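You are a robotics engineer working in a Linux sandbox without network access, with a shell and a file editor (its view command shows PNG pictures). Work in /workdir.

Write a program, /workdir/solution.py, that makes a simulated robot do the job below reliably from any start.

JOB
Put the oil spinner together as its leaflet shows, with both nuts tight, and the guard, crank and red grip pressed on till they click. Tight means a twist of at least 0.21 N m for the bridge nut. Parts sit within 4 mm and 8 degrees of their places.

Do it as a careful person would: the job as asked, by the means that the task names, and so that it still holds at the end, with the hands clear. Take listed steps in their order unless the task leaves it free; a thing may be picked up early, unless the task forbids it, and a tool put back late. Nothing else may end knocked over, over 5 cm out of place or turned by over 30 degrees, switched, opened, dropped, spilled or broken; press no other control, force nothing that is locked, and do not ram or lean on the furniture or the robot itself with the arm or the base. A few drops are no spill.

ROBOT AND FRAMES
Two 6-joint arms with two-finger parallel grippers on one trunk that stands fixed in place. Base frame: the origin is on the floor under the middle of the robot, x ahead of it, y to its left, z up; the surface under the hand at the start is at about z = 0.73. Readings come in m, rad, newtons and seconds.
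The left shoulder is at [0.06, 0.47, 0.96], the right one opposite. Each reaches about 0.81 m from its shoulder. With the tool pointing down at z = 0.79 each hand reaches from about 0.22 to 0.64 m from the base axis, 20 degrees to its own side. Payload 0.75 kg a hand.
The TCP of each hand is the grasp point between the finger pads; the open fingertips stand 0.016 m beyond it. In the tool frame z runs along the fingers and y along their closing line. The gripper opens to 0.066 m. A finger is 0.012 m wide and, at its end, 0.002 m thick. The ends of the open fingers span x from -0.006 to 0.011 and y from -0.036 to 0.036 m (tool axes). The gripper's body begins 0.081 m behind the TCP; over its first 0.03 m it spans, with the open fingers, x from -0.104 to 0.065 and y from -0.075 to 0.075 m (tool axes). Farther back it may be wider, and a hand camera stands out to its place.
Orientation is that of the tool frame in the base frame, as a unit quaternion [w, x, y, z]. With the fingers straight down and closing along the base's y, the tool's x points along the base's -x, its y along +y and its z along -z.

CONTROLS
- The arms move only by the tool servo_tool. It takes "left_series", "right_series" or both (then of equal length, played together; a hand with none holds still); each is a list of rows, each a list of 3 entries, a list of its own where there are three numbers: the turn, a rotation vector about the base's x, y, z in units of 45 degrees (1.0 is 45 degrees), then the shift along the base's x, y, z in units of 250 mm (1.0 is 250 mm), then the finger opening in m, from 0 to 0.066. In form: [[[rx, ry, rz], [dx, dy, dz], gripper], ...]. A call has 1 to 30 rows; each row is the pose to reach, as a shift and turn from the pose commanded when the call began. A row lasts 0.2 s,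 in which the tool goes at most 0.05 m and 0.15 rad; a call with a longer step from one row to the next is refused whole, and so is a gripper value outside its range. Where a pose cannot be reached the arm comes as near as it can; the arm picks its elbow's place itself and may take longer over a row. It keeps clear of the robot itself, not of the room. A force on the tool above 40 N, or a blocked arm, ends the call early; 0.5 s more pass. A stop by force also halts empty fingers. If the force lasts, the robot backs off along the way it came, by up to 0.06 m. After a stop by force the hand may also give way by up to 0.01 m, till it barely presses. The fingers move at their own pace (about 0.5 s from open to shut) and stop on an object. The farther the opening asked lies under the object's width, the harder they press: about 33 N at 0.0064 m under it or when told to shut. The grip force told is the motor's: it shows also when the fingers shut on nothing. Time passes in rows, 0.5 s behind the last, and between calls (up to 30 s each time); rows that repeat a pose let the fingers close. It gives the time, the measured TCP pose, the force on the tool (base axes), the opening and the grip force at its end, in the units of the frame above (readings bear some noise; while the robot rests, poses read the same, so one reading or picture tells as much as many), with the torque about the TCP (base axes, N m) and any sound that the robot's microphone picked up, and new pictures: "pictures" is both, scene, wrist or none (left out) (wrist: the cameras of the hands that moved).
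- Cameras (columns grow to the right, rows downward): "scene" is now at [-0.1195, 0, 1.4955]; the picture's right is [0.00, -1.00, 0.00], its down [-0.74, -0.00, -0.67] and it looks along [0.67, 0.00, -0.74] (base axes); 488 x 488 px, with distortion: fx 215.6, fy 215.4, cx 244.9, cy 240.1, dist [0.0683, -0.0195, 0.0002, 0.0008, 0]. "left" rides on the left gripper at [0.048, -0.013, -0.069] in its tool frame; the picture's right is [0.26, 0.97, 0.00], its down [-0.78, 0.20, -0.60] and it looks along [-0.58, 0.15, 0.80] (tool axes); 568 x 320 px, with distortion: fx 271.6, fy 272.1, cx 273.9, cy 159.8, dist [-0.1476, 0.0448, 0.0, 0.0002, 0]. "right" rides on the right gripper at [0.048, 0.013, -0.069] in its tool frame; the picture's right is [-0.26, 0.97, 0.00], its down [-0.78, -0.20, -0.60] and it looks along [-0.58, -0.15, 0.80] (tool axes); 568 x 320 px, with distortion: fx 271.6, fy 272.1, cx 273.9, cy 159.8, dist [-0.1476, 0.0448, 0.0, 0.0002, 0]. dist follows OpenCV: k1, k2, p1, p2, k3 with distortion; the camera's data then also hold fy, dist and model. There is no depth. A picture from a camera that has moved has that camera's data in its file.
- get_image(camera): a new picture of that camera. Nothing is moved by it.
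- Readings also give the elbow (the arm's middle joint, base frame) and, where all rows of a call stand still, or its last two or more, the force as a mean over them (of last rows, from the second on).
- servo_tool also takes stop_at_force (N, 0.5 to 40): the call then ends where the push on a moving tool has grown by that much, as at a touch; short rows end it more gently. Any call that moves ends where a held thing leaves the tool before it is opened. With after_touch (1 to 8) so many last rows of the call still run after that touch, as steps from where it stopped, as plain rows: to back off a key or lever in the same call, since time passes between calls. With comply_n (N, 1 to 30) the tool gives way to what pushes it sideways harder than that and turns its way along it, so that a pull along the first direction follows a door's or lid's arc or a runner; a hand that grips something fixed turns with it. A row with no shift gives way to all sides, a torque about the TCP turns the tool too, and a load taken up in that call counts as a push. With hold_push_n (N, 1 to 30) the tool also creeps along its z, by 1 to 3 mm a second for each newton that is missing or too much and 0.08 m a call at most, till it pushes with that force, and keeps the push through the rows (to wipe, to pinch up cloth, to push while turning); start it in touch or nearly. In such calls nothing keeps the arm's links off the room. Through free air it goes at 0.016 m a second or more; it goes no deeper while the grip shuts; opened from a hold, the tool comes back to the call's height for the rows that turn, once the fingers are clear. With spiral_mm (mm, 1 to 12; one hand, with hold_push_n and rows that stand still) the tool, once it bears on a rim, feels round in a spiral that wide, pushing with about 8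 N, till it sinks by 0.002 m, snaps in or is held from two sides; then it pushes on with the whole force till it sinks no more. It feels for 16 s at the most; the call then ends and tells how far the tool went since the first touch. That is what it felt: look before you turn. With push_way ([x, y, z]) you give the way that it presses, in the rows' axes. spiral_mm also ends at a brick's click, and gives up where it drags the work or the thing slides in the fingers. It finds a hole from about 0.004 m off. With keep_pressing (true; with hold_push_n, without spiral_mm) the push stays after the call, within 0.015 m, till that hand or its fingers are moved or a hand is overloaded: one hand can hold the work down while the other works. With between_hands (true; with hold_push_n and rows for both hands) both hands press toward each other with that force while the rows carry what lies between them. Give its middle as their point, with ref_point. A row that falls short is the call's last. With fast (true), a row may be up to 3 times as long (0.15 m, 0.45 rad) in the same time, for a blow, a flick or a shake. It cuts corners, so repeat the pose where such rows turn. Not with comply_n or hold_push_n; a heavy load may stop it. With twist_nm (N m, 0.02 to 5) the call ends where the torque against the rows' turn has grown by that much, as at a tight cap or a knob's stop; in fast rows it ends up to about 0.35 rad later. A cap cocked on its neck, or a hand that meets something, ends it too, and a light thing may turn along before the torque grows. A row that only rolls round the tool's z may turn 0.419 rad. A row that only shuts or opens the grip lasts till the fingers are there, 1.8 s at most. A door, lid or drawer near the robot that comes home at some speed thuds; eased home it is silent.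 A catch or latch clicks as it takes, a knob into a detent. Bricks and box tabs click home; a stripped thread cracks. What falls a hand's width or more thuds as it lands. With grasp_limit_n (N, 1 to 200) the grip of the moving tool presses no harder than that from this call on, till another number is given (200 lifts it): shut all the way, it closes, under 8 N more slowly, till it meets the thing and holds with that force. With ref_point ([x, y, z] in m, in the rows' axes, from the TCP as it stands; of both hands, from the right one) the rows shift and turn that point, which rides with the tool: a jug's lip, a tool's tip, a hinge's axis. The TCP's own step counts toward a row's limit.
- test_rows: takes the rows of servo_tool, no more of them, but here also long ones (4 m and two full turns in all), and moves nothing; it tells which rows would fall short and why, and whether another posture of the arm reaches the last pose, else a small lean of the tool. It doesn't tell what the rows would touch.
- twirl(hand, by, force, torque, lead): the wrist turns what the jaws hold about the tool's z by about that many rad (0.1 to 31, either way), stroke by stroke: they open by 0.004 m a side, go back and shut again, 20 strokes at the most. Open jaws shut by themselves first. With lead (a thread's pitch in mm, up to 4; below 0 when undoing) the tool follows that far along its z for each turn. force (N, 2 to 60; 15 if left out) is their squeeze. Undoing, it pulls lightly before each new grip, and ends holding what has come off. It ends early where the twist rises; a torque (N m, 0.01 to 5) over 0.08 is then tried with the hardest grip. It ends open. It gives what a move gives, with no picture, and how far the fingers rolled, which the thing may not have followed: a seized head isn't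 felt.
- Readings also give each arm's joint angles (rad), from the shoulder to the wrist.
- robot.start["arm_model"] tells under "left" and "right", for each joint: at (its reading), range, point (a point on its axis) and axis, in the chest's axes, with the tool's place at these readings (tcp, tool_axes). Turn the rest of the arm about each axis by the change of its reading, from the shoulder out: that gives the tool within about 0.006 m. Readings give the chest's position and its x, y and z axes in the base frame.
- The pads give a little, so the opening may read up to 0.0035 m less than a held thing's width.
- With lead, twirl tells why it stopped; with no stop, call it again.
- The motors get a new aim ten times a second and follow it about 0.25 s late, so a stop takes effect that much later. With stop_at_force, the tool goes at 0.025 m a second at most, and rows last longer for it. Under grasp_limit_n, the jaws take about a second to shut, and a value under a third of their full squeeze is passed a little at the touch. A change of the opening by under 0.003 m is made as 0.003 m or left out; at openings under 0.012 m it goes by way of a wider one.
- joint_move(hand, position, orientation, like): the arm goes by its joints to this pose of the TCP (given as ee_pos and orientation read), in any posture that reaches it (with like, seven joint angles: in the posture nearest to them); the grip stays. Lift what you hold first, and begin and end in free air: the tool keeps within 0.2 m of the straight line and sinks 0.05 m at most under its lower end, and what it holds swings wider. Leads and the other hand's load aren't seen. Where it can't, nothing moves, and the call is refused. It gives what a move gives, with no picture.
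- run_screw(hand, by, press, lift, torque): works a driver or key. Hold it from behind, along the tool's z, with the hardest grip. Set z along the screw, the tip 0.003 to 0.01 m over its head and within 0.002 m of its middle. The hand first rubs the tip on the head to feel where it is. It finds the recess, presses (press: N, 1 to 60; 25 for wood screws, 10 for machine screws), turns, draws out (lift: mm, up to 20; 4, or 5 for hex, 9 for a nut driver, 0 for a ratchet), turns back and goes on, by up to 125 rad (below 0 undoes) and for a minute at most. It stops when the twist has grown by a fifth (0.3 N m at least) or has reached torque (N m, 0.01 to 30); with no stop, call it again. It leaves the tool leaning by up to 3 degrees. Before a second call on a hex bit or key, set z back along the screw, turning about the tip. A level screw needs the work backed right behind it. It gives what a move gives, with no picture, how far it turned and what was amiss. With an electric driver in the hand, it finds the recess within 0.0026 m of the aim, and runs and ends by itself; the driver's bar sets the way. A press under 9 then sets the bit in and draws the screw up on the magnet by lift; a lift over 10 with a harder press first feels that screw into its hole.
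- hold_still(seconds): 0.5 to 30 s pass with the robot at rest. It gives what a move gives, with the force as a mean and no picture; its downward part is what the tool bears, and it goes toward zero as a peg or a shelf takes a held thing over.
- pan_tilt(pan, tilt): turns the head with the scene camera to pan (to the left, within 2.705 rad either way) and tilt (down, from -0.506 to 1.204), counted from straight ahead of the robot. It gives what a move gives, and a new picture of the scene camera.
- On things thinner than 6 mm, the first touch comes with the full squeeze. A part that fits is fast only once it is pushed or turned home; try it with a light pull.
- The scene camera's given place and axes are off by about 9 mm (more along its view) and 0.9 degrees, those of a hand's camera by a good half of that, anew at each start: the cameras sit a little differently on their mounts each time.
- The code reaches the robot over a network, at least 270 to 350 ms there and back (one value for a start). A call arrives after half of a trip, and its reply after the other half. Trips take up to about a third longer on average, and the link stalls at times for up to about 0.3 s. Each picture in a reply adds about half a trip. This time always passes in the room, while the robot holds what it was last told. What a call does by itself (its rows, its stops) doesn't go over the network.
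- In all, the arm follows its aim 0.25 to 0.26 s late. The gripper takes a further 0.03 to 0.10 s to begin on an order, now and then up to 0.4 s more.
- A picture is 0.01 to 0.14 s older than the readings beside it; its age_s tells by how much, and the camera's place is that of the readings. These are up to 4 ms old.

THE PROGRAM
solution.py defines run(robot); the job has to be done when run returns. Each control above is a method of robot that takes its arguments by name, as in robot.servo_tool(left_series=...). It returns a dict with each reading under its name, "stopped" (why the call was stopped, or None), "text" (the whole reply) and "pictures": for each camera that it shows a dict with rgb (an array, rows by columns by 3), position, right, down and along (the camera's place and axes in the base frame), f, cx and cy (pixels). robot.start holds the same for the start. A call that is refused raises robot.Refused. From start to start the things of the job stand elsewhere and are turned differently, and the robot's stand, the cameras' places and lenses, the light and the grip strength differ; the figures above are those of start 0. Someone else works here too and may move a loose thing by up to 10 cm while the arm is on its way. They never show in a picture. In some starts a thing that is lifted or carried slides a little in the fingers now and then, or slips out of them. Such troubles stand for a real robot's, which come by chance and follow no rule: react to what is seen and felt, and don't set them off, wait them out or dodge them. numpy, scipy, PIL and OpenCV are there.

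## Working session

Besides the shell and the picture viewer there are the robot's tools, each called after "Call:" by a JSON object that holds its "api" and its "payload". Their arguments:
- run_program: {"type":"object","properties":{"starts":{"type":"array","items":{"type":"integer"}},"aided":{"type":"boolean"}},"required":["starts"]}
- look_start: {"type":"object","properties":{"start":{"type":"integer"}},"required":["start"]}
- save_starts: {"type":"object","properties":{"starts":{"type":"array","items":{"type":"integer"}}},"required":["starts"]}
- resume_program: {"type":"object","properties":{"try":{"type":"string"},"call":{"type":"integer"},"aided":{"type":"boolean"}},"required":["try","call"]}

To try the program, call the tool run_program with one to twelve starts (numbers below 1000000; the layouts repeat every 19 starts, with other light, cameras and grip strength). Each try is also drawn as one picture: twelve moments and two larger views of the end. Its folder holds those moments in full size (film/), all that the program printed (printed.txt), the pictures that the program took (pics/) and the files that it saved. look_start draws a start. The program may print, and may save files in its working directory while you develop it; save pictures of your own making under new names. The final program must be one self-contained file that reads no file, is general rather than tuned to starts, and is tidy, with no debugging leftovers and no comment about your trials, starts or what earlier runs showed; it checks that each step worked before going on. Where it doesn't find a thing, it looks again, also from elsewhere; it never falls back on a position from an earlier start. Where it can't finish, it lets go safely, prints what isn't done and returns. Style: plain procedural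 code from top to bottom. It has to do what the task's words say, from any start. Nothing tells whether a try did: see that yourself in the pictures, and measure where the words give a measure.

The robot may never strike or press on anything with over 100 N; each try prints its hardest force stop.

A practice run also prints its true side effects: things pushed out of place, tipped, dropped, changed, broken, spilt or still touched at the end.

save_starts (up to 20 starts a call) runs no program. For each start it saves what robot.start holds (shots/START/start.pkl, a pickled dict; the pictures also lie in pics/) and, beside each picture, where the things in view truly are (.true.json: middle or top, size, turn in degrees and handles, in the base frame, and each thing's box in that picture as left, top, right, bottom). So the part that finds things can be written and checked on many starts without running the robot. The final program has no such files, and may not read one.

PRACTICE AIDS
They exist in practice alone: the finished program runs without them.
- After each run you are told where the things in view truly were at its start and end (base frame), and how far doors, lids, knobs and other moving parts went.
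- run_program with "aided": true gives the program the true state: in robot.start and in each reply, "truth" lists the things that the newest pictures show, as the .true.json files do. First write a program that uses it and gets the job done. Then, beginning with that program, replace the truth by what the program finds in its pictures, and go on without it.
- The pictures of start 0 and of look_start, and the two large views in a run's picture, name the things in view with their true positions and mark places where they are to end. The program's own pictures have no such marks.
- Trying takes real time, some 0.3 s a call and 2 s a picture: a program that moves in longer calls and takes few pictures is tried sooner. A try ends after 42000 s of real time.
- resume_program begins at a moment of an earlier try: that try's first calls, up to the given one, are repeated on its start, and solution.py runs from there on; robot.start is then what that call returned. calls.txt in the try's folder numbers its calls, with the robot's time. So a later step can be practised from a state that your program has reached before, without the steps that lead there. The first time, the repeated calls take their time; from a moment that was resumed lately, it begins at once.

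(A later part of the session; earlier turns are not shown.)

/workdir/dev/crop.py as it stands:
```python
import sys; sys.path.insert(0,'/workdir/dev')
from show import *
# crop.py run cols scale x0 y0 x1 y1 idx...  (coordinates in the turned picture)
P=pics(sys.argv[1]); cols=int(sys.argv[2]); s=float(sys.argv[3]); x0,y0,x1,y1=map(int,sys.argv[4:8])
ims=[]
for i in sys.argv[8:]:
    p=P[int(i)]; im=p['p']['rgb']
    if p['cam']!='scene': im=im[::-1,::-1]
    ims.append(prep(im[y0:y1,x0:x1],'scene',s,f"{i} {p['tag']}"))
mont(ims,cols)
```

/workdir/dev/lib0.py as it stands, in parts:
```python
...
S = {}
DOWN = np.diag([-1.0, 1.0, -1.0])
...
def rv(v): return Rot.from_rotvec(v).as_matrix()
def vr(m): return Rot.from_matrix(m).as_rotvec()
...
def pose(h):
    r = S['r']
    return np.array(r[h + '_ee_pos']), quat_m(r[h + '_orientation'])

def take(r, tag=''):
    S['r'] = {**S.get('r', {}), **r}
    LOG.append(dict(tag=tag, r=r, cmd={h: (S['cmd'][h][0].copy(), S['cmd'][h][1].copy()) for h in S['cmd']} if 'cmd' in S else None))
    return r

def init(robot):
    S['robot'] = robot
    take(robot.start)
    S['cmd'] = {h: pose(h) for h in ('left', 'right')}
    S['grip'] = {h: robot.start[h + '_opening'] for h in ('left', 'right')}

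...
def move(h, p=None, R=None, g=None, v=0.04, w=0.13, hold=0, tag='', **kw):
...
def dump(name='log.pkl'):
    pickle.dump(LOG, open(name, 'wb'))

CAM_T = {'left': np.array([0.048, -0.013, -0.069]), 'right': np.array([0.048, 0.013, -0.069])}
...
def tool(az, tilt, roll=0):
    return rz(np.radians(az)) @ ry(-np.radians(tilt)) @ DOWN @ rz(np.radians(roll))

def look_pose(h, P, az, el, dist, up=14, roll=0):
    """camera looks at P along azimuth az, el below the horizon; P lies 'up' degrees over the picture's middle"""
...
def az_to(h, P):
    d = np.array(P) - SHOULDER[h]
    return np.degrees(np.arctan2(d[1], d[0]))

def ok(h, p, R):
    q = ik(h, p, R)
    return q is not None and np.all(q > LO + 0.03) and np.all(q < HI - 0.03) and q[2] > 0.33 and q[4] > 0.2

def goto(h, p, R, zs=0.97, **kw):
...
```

View /workdir/tmp/v.png

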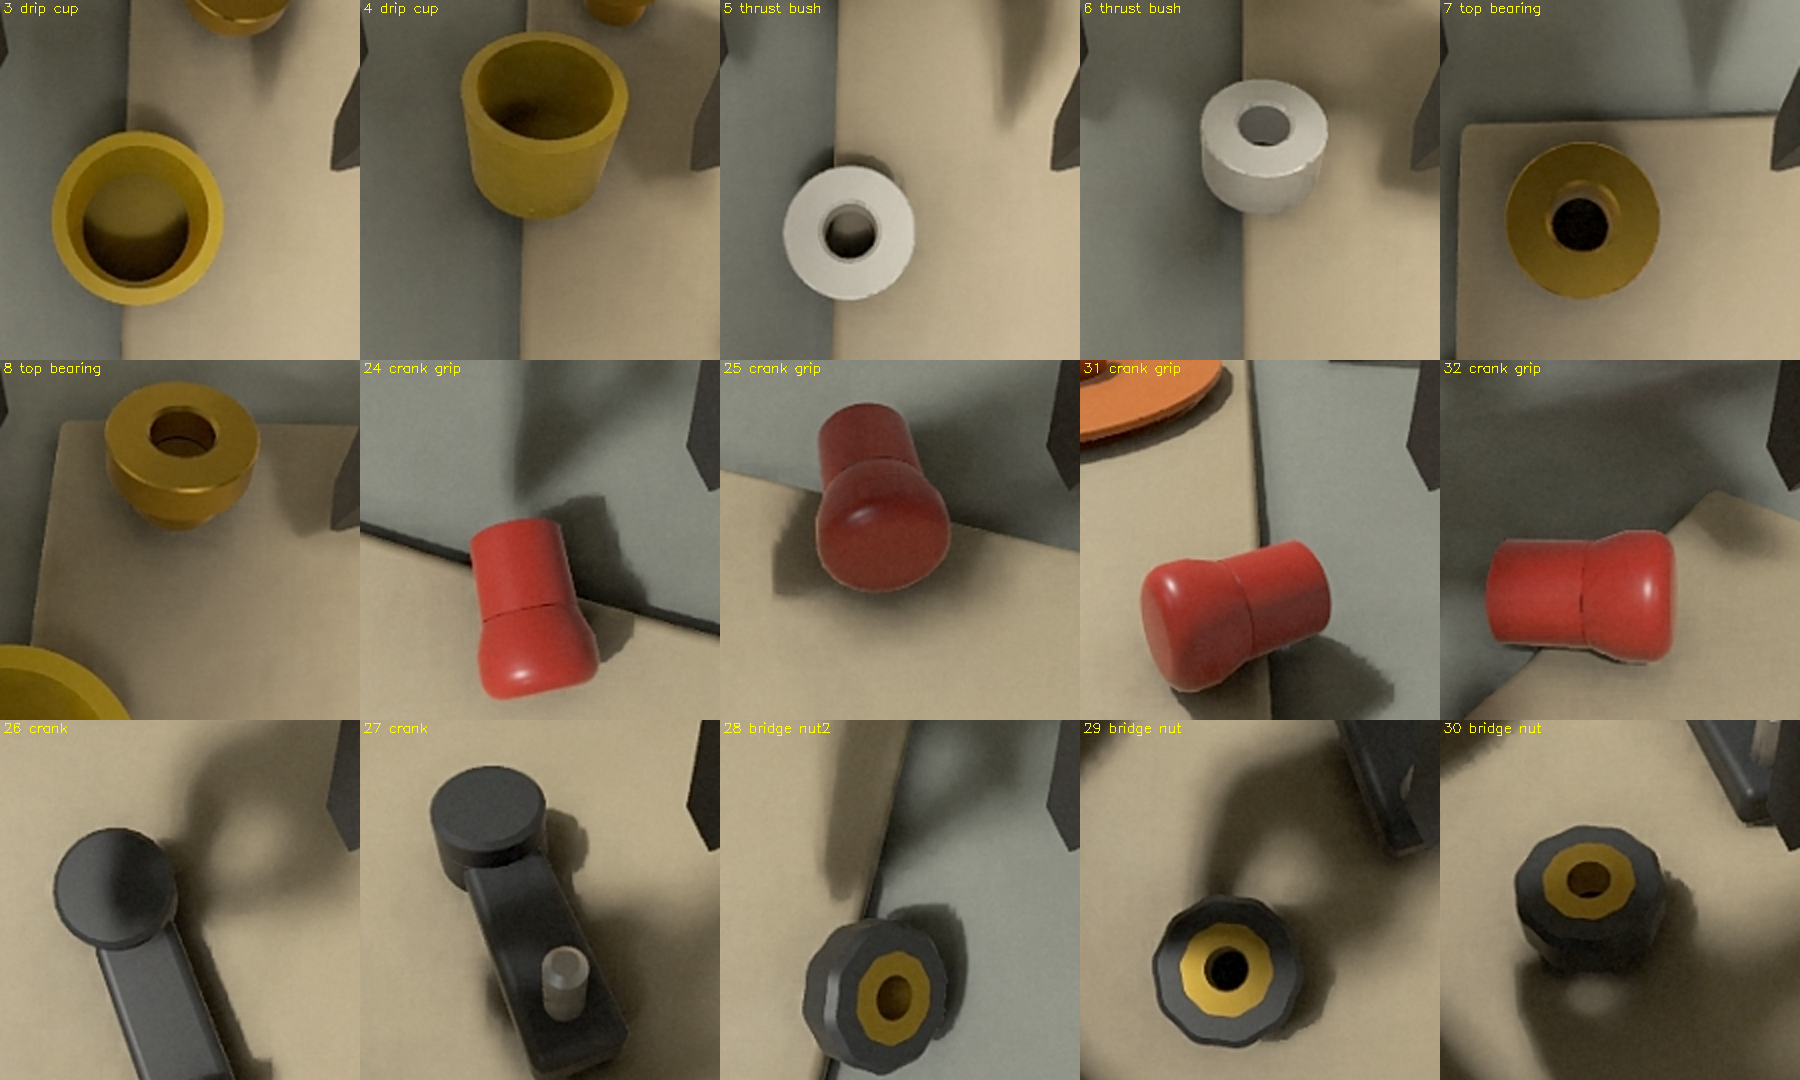

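```bash
cd /workdir; python3 dev/crop.py 4 4 1.5 140 50 440 320 9 11 12 13 14 33 34 35 36 17 19 20
```

```text
(no output)
```

View /workdir/tmp/v.png

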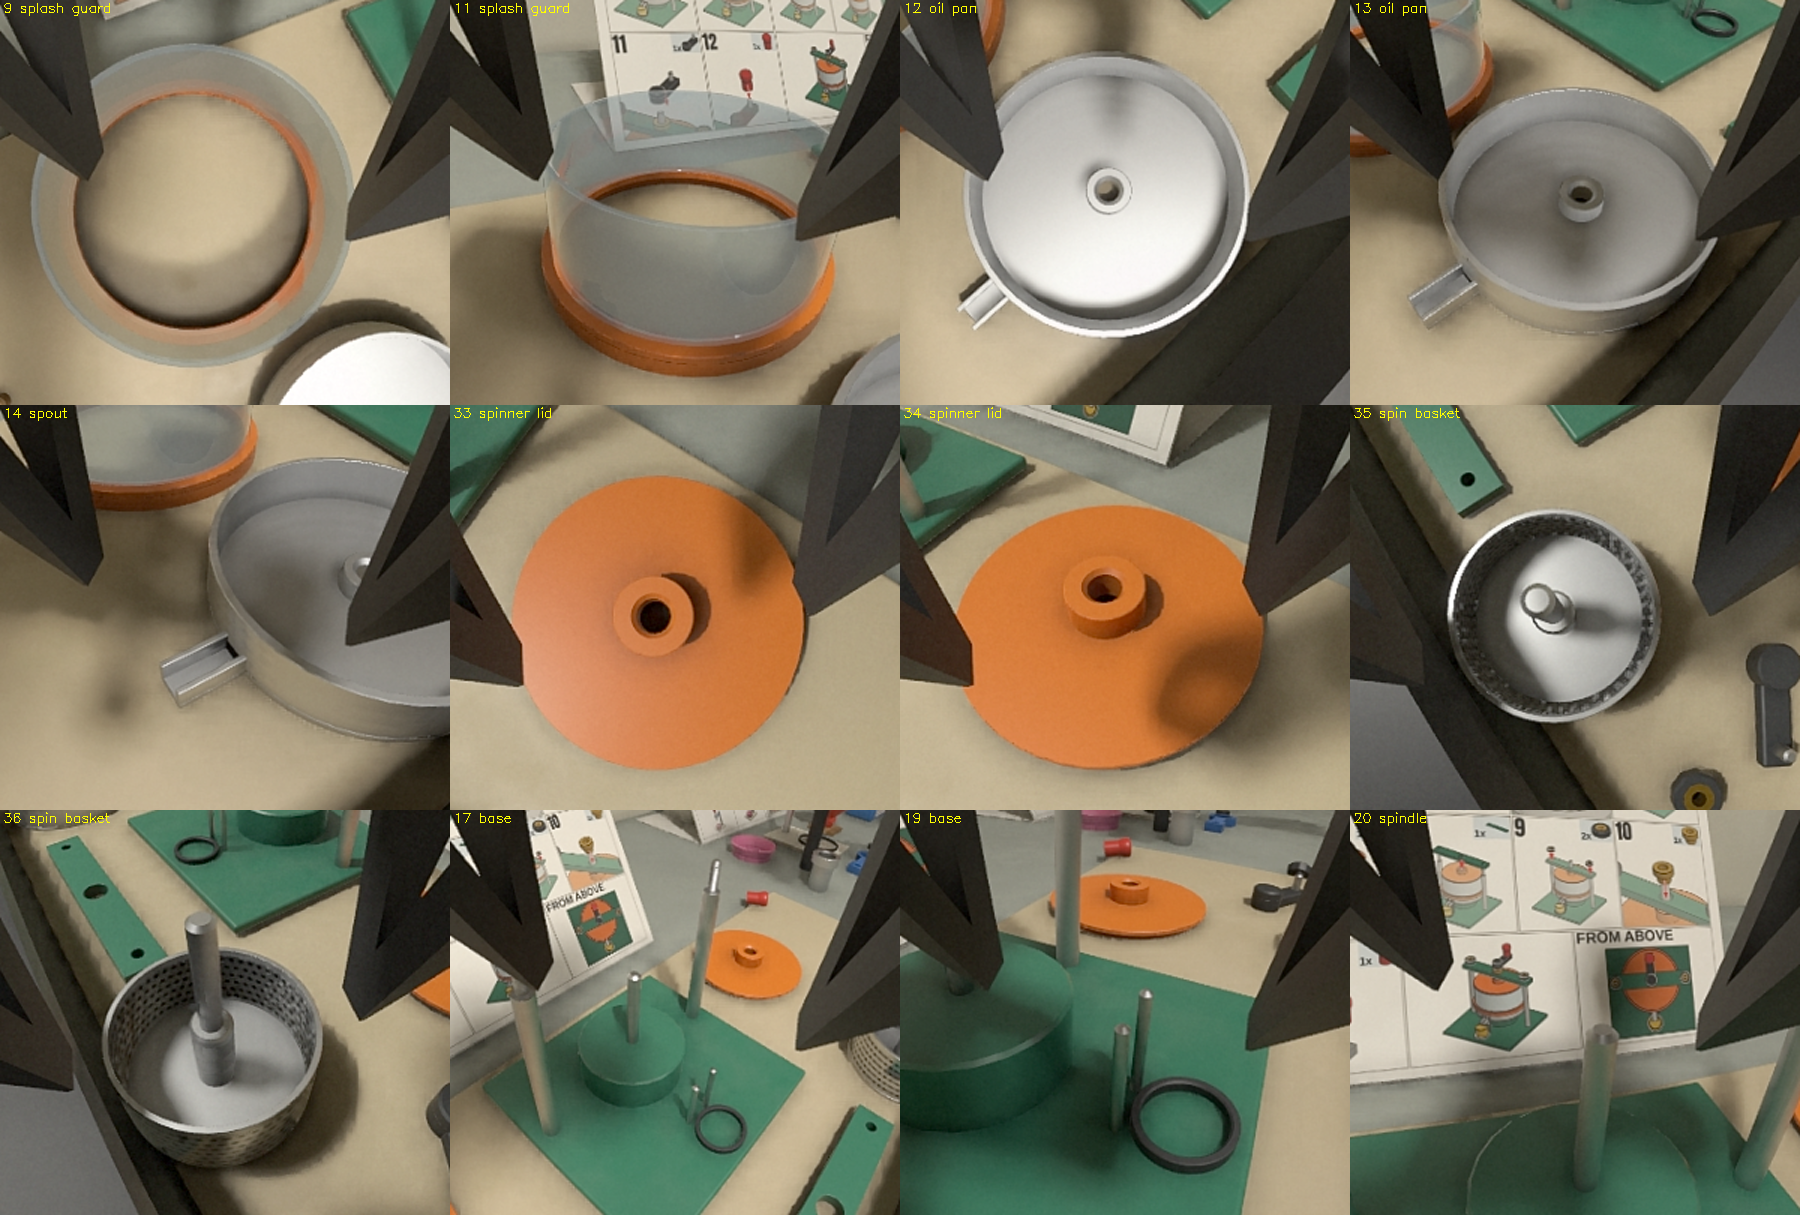

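```bash
cd /workdir; cat > dev/exp3.py <<'E'
def st(h, note=''):
    p, R = pose(h); c = S['cmd'][h]
    r = S['r']
    print(note, 't', r['t'], 'err', np.round((p - c[0]) * 1000, 1), np.round(np.degrees(vr(R @ c[1].T)), 1), 'F', r[h + '_ft_force'], r[h + '_wrist_torque'], 'open', r[h + '_opening'], r[h + '_finger_force'])
def run(robot):
    init(robot)
    goto('right', [0.34, -0.35, 1.04], DOWN, 0)
    for h, s in (('left', 1), ('right', -1)):
        goto(h, [0.5, 0.4 * s, 1.1], tool(0, 55), 0)
        for g in (0.066, 0.055, 0.044, 0.033, 0.022, 0.013, 0.0):
            move(h, g=g, hold=3, pictures='wrist', tag='fing'); st(h)
        move(h, g=0.066)
    goto('right', [0.40, -0.3, 1.1], tool(30, 40), 0)
    P = np.array([0.40, 0.1, 1.08])
    p, R = look_pose('right', P + [0, 0, 0.06], 70, 0, 0.27, up=0)
    goto('right', p, R, 0)
    for roll in (-110, -65, -20, 25, 70):
        goto('left', P, tool(roll, 0), 0, hold=2)
        take(robot.get_image(camera='right'), 'hand')
    p, R = look_pose('right', P + [0, 0, 0.02], 70, 0, 0.16, up=5)
    goto('right', p, R, 0)
    for roll in (70, -20, -110):
        goto('left', P, tool(roll, 0), 0, hold=2, g=0.02)
        take(robot.get_image(camera='right'), 'hand')
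    goto('right', [0.34, -0.35, 1.04], DOWN, 0)
    h = 'left'
    goto(h, [0.40, 0.11, 0.86], tool(-20, 30), 1.0, g=0); st(h)
    for i in range(10):
        move(h, S['cmd'][h][0] + [0.005, 0, 0], hold=1); st(h)
    move(h, pictures='both')
    print([t for t in S['r']['truth'] if t['name'] == 'spinner base'])
    move(h, [0.38, 0.11, 0.86])
    dump()
E
cat dev/lib0.py dev/exp3.py > solution.py
```

```text
(no output)
```

Call:
{"api": "run_program", "payload": {"starts": [0], "aided": true}}

```text
start 0: the program ran to its end; ended at 95 s after 53 calls; force stops 0; side effects: none; picture: runs/005_start0/film.png
truly, at the start (base frame, m): drip cup middle [0.434, 0.447, 0.751], turned 114.0 degrees; oil pan middle [0.273, 0.248, 0.752], turned -180.0 degrees; thrust bush middle [0.32, 0.446, 0.745], turned 177.0 degrees; spin basket middle [0.239, -0.172, 0.797], turned -167.0 degrees; spinner lid middle [0.443, -0.195, 0.75], turned -90.0 degrees; bridge bar middle [0.238, 0.02, 0.744], turned -90.0 degrees; top bearing middle [0.497, 0.422, 0.748], turned -14.0 degrees; splash guard middle [0.438, 0.265, 0.771], turned 81.0 degrees; bridge nut middle [0.248, -0.305, 0.745], turned -90.0 degrees; bridge nut middle [0.299, -0.417, 0.742], turned -20.0 degrees; crank middle [0.317, -0.289, 0.752], turned 147.0 degrees; crank grip middle [0.517, -0.344, 0.749], turned 26.0 degrees; spinner base middle [0.409, 0.02, 0.827], turned -90.0 degrees; beige work board middle [0.358, 0.02, 0.738], turned -90.0 degrees; spinner leaflet middle [0.662, 0.054, 0.863], turned -91.0 degrees
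truly, at the end (base frame, m): drip cup middle [0.434, 0.447, 0.751], turned 114.0 degrees; oil pan middle [0.273, 0.248, 0.752], turned 180.0 degrees; thrust bush middle [0.32, 0.446, 0.745], turned 177.0 degrees; spin basket middle [0.239, -0.172, 0.797], turned -167.0 degrees; spinner lid middle [0.443, -0.195, 0.75], turned -90.0 degrees; bridge bar middle [0.238, 0.02, 0.744], turned -90.0 degrees; top bearing middle [0.497, 0.422, 0.748], turned -14.0 degrees; splash guard middle [0.438, 0.265, 0.771], turned 81.0 degrees; bridge nut middle [0.248, -0.305, 0.745], turned -90.0 degrees; bridge nut middle [0.299, -0.417, 0.742], turned -20.0 degrees; crank middle [0.318, -0.289, 0.752], turned 147.0 degrees; crank grip middle [0.757, -0.286, 0.741], turned 74.0 degrees; spinner base middle [0.419, 0.025, 0.827], turned -96.0 degrees; beige work board middle [0.358, 0.02, 0.738], turned -90.0 degrees; spinner leaflet middle [0.662, 0.054, 0.863], turned -91.0 degrees; bag spout middle [0.478, -0.505, 0.763], turned -90.0 degrees
7] [ 0.1  0.9 -0.6] F [5.2, -0.5, 0.8] [-0.06, 0.0, 0.01] open 0.0551 0.0
 t 10.1 err [ 0.7  0.1 -5.7] [ 0.   0.9 -0.5] F [5.4, -1.8, 0.7] [0.02, 0.09, 0.0] open 0.044 0.0
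 t 12.0 err [ 0.7  0.1 -5.7] [ 0.1  0.9 -0.6] F [4.2, -0.9, 1.6] [0.03, 0.1, 0.07] open 0.033 0.1
 t 14.0 err [ 0.7  0.1 -5.7] [ 0.   0.9 -0.5] F [3.9, -1.6, 0.8] [0.01, 0.1, 0.04] open 0.0219 0.1
 t 16.0 err [ 0.7  0.1 -5.7] [-0.1  0.9 -0.6] F [5.1, -0.7, 1.0] [0.05, 0.1, 0.04] open 0.0129 0.0
 t 18.2 err [ 0.7  0.1 -5.7] [-0.   0.9 -0.4] F [5.0, -1.9, 0.7] [0.02, 0.05, 0.01] open 0.0 26.3
 t 23.8 err [1.6 1.9 5.5] [ 0.7 -0.   0.9] F [-0.7, 0.3, 3.7] [0.03, 0.17, -0.04] open 0.066 0.2
 t 25.7 err [1.7 1.9 5. ] [ 0.7 -0.   1. ] F [0.2, 0.4, 2.5] [-0.05, 0.03, -0.06] open 0.0551 0.1
 t 27.7 err [1.7 2.  5. ] [ 0.5 -0.   0.9] F [1.5, 0.8, 1.7] [-0.04, -0.12, 0.06] open 0.044 0.1
 t 29.6 err [1.7 2.  5. ] [ 0.5 -0.1  1. ] F [0.2, 1.6, 1.8] [-0.08, -0.14, 0.04] open 0.033 0.1
 t 31.6 err [1.7 2.  5. ] [ 0.4 -0.2  1.1] F [0.6, 1.2, 1.1] [-0.04, -0.12, 0.02] open 0.0219 0.0
 t 33.8 err [1.7 2.1 5. ] [ 0.3 -0.2  1.1] F [0.6, 1.5, 1.3] [-0.03, -0.15, 0.1] open 0.0129 0.1
 t 35.8 err [2.1 0.3 4.8] [ 0.2 -0.   0.5] F [0.3, -0.7, 0.9] [0.11, -0.11, 0.07] open 0.0 25.9
 t 80.2 err [0.  0.4 3.2] [-0.5  0.1 -0.2] F [0.5, -0.1, 1.7] [0.12, 0.07, 0.09] open 0.0 25.0
 t 81.4 err [-2.4  3.9 -2.2] [ 0.1  0.3 -0.2] F [-3.5, 3.8, 1.2] [0.14, -0.01, 0.04] open 0.0 25.1
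 t 82.6 err [-2.1  3.8 -1.8] [ 0.   0.3 -0.4] F [-3.5, 3.5, 1.3] [0.1, -0.02, 0.0] open 0.0 25.1
 t 83.8 err [-3.2  2.7 -2.2] [-0.1  0.3 -0.4] F [-3.6, 4.4, 1.0] [0.01, -0.03, -0.03] open 0.0 24.9
 t 85.1 err [-4.   1.4 -1.4] [-0.2  0.2 -0.5] F [-4.2, 3.9, -0.1] [-0.13, -0.08, -0.11] open 0.0 25.1
 t 86.3 err [-3.3  2.6 -1.5] [-0.2  0.2 -0.5] F [-3.9, 4.8, 0.4] [-0.14, -0.13, -0.07] open 0.0 24.8
 t 87.5 err [-8.   2.7 -1.5] [ 0.3  0.6 -0.7] F [-11.8, 11.1, 4.2] [-0.17, -0.16, -0.14] open 0.0 24.8
 t 88.8 err [-10.4   3.4  -1.3] [ 0.6  0.8 -0.9] F [-13.8, 11.9, 6.1] [-0.09, -0.18, -0.11] open 0.0 25.2
 t 90.0 err [-8.5  4.6 -1.4] [ 0.6  0.8 -0.5] F [-15.2, 15.1, 7.1] [-0.21, -0.25, -0.15] open 0.0 24.9
 t 91.2 err [-5.6  6.2 -3.3] [ 0.7  0.9 -0.1] F [-12.2, 12.4, 5.1] [0.0, -0.1, -0.03] open 0.0 24.8
 t 92.5 err [-6.5  7.2 -3.8] [ 0.8  0.9 -0.2] F [-11.9, 11.0, 4.2] [-0.06, -0.19, -0.11] open 0.0 25.3
[{'name': 'spinner base', 'centre': [0.419, 0.025, 0.827], 'size': [0.21, 0.199, 0.178], 'yaw': -96.0, 'tilt': 0, 'foot_top_z': [0.738, 0.916]}]
```

```bash
cd /workdir; head -c 1500 runs/005_start0/printed.txt | grep -v " t "; python3 - <<'E'
import pickle
L=pickle.load(open('runs/005_start0/log.pkl','rb'))
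last=None
for l in L:
    r=l['r']
    g=[(t['centre'],t['yaw'],t['tilt']) for t in r.get('truth',[]) if t['name']=='crank grip']
    if g!=last: print(r.get('t'),g); last=g
E
python3 dev/show.py 5 3 1.1 hand
```

```text
0.0 [([0.517, -0.344, 0.749], 26.0, 83)]
87.5 [([0.517, -0.345, 0.749], 21.0, 83)]
88.8 [([0.61, -0.394, 0.741], -175.0, 85)]
90.0 [([0.735, -0.336, 0.741], -118.0, 85)]
91.2 [([0.757, -0.287, 0.741], 74.0, 85)]
92.5 [([0.757, -0.286, 0.741], 74.0, 85)]
```

View /workdir/tmp/v.png

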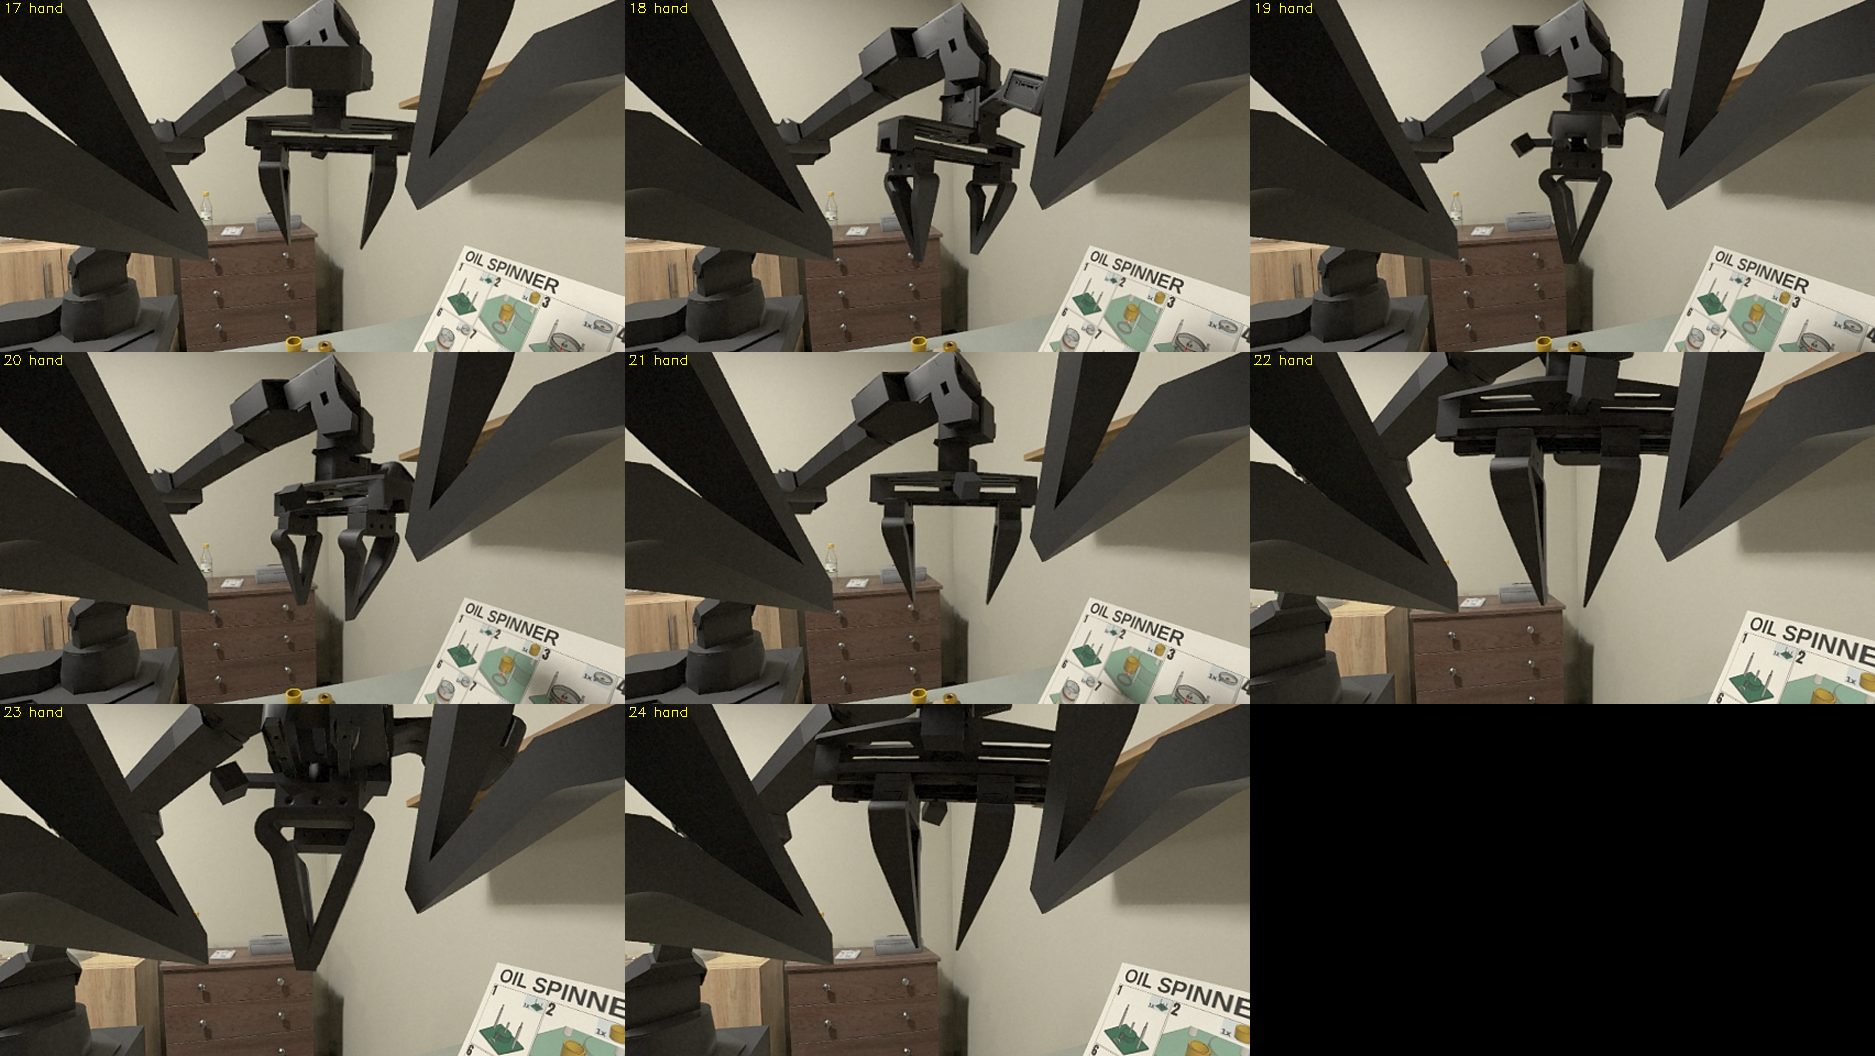

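```bash
cd /workdir
cat > dev/exp4.py <<'E'
def run(robot):
    init(robot)
    T = {t['name']: np.array(t['centre']) for t in robot.start['truth']}
    B = T['spinner base'] + [0.02, 0, -0.03]
    rng = np.random.default_rng(int(robot.start['left_ee_pos'][0] * 1e4))
    home = {'left': [0.35, 0.4, 1.04], 'right': [0.35, -0.4, 1.04]}
    for h in home: goto(h, home[h], DOWN, 0)
    for h in ('left', 'right'):
        n = 0
        while n < 22:
            p, R = look_pose(h, B, az_to(h, B) + rng.uniform(-35, 35), rng.uniform(10, 65), rng.uniform(0.22, 0.36), rng.uniform(0, 12), rng.uniform(-40, 40))
            c = p + R @ CAM_T[h]
            if not ok(h, p, R) or min(p[2], c[2]) < 0.885 or (abs(p[1] - B[1]) < 0.14 and p[2] < 0.95) or p[0] > B[0] + 0.05: continue
            p0 = S['cmd'][h][0]
            goto(h, p, R, 0 if min(p0[2], p[2]) > 0.945 or min(abs(p0[1] - B[1]), abs(p[1] - B[1])) > 0.13 else 0.96, hold=2, pictures='wrist', tag='base'); n += 1
        p, R = look_pose(h, B, az_to(h, B), 35, 0.3, 5, 0)
        goto(h, p, R, 0.97, hold=2, pictures='wrist', tag='hyst')
        for k in range(6):
            for s in (1, -1):
                d = np.zeros(6); d[k] = s
                move(h, p + d[:3] * 0.02, rv(d[3:] * 0.12) @ R)
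                move(h, p, R, hold=2, pictures='wrist', tag='hyst')
        goto(h, home[h], DOWN, 1.0)
    dump()
E
cat dev/lib0.py dev/exp4.py > solution.py
```

```text
(no output)
```

Call:
{"api": "run_program", "payload": {"starts": [0,21], "aided": true}}

```text
start 0: the program ran to its end; ended at 230 s after 126 calls; force stops 0; side effects: none; picture: runs/006_start0/film.png
truly, at the start (base frame, m): drip cup middle [0.434, 0.447, 0.751], turned 114.0 degrees; oil pan middle [0.273, 0.248, 0.752], turned -180.0 degrees; thrust bush middle [0.32, 0.446, 0.745], turned 177.0 degrees; spin basket middle [0.239, -0.172, 0.797], turned -167.0 degrees; spinner lid middle [0.443, -0.195, 0.75], turned -90.0 degrees; bridge bar middle [0.238, 0.02, 0.744], turned -90.0 degrees; top bearing middle [0.497, 0.422, 0.748], turned -14.0 degrees; splash guard middle [0.438, 0.265, 0.771], turned 81.0 degrees; bridge nut middle [0.248, -0.305, 0.745], turned -90.0 degrees; bridge nut middle [0.299, -0.417, 0.742], turned -20.0 degrees; crank middle [0.317, -0.289, 0.752], turned 147.0 degrees; crank grip middle [0.517, -0.344, 0.749], turned 26.0 degrees; spinner base middle [0.409, 0.02, 0.827], turned -90.0 degrees; beige work board middle [0.358, 0.02, 0.738], turned -90.0 degrees; spinner leaflet middle [0.662, 0.054, 0.863], turned -91.0 degrees
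truly, at the end (base frame, m): drip cup middle [0.434, 0.447, 0.751], turned 114.0 degrees; oil pan middle [0.273, 0.248, 0.752], turned -180.0 degrees; thrust bush middle [0.32, 0.446, 0.745], turned 177.0 degrees; spin basket middle [0.239, -0.172, 0.797], turned -167.0 degrees; spinner lid middle [0.443, -0.195, 0.75], turned -90.0 degrees; bridge bar middle [0.238, 0.02, 0.744], turned -90.0 degrees; top bearing middle [0.497, 0.422, 0.748], turned -14.0 degrees; splash guard middle [0.438, 0.265, 0.771], turned 81.0 degrees; bridge nut middle [0.248, -0.305, 0.745], turned -90.0 degrees; bridge nut middle [0.299, -0.417, 0.742], turned -20.0 degrees; crank middle [0.317, -0.289, 0.752], turned 147.0 degrees; crank grip middle [0.517, -0.344, 0.749], turned 26.0 degrees; bag spout middle [0.478, -0.505, 0.763], turned -90.0 degrees; spacer sleeve middle [0.533, -0.575, 0.797], turned -90.0 degrees; ring arm middle [0.453, -0.702, 0.738], turned 0.0 degrees; spill dish middle [0.638, -0.535, 0.743], turned -90.0 degrees

start 21: the program crashed; ended at 0 s after 1 calls; force stops 0; side effects: none; picture: runs/006_start21/film.png
truly, at the start (base frame, m): drip cup middle [0.587, 0.353, 0.751], turned -96.0 degrees; oil pan middle [0.423, 0.248, 0.752], turned 180.0 degrees; thrust bush middle [0.646, 0.369, 0.745], turned -15.0 degrees; spin basket middle [0.418, -0.185, 0.797], turned -90.0 degrees; spinner lid middle [0.568, -0.188, 0.75], turned 12.0 degrees; bridge bar middle [0.388, 0.02, 0.744], turned -90.0 degrees; top bearing middle [0.517, 0.384, 0.748], turned 73.0 degrees; splash guard middle [0.596, 0.226, 0.771], turned -81.0 degrees; bridge nut middle [0.448, -0.277, 0.745], turned 41.0 degrees; bridge nut middle [0.374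, -0.367, 0.745], turned -90.0 degrees; crank middle [0.513, -0.366, 0.752], turned 71.0 degrees; crank grip middle [0.586, -0.299, 0.749], turned 144.0 degrees; beige work board middle [0.508, 0.02, 0.738], turned -90.0 degrees; spinner base middle [0.559, 0.02, 0.827], turned -90.0 degrees
truly, at the end (base frame, m): drip cup middle [0.587, 0.353, 0.751], turned -96.0 degrees; oil pan middle [0.423, 0.248, 0.752], turned 180.0 degrees; thrust bush middle [0.646, 0.369, 0.745], turned -15.0 degrees; spin basket middle [0.418, -0.185, 0.797], turned -90.0 degrees; spinner lid middle [0.568, -0.188, 0.75], turned 12.0 degrees; bridge bar middle [0.388, 0.02, 0.744], turned -90.0 degrees; top bearing middle [0.517, 0.384, 0.748], turned 73.0 degrees; splash guard middle [0.596, 0.226, 0.771], turned -81.0 degrees; bridge nut middle [0.448, -0.277, 0.745], turned 41.0 degrees; bridge nut middle [0.374, -0.367, 0.745], turned -90.0 degrees; crank middle [0.513, -0.366, 0.752], turned 71.0 degrees; crank grip middle [0.586, -0.299, 0.749], turned 144.0 degrees; beige work board middle [0.508, 0.02, 0.738], turned -90.0 degrees; spinner base middle [0.559, 0.02, 0.827], turned -90.0 degrees
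Traceback (most recent call last):
  File "solution.py", line 129, in run
    for h in home: goto(h, home[h], DOWN, 0)
                   ~~~~^^^^^^^^^^^^^^^^^^^^^
  File "solution.py", line 115, in goto
    r = move(h, p, R, **kw)
  File "solution.py", line 43, in move
    r = S['robot'].servo_tool(**{h + '_series': rows}, **kw)
Refused: 0.0661 is not a number from 0 to 0.066
```

```bash
cd /workdir; sed -i "s/S\['grip'\] = {h: robot.start\[h + '_opening'\] for h in ('left', 'right')}/S['grip'] = {h: min(0.066, max(0, robot.start[h + '_opening'])) for h in ('left', 'right')}/" dev/lib0.py; cat dev/lib0.py dev/exp4.py > solution.py; python3 dev/show.py 6 3 1.1 4 8 12 16 25 40 44 48 62
```

```text
(no output)
```

Call:
{"api": "run_program", "payload": {"starts": [21], "aided": true}}

```text
start 21: the program ran to its end; ended at 232 s after 127 calls; force stops 0; side effects: none; picture: runs/007_start21/film.png
truly, at the start (base frame, m): drip cup middle [0.587, 0.353, 0.751], turned -96.0 degrees; oil pan middle [0.423, 0.248, 0.752], turned 180.0 degrees; thrust bush middle [0.646, 0.369, 0.745], turned -15.0 degrees; spin basket middle [0.418, -0.185, 0.797], turned -90.0 degrees; spinner lid middle [0.568, -0.188, 0.75], turned 12.0 degrees; bridge bar middle [0.388, 0.02, 0.744], turned -90.0 degrees; top bearing middle [0.517, 0.384, 0.748], turned 73.0 degrees; splash guard middle [0.596, 0.226, 0.771], turned -81.0 degrees; bridge nut middle [0.448, -0.277, 0.745], turned 41.0 degrees; bridge nut middle [0.374, -0.367, 0.745], turned -90.0 degrees; crank middle [0.513, -0.366, 0.752], turned 71.0 degrees; crank grip middle [0.586, -0.299, 0.749], turned 144.0 degrees; beige work board middle [0.508, 0.02, 0.738], turned -90.0 degrees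; spinner base middle [0.559, 0.02, 0.827], turned -90.0 degrees
truly, at the end (base frame, m): drip cup middle [0.587, 0.353, 0.751], turned -96.0 degrees; oil pan middle [0.423, 0.248, 0.752], turned 180.0 degrees; thrust bush middle [0.646, 0.369, 0.745], turned -15.0 degrees; spin basket middle [0.418, -0.185, 0.797], turned -90.0 degrees; spinner lid middle [0.568, -0.188, 0.75], turned 12.0 degrees; bridge bar middle [0.388, 0.02, 0.744], turned -90.0 degrees; top bearing middle [0.517, 0.384, 0.748], turned 73.0 degrees; splash guard middle [0.596, 0.226, 0.771], turned -81.0 degrees; bridge nut middle [0.448, -0.277, 0.745], turned 41.0 degrees; bridge nut middle [0.374, -0.367, 0.745], turned -90.0 degrees; crank middle [0.513, -0.366, 0.752], turned 71.0 degrees; crank grip middle [0.586, -0.299, 0.749], turned 144.0 degrees; bag spout middle [0.628, -0.505, 0.763], turned -90.0 degrees; spacer sleeve middle [0.683, -0.575, 0.797], turned -90.0 degrees
```

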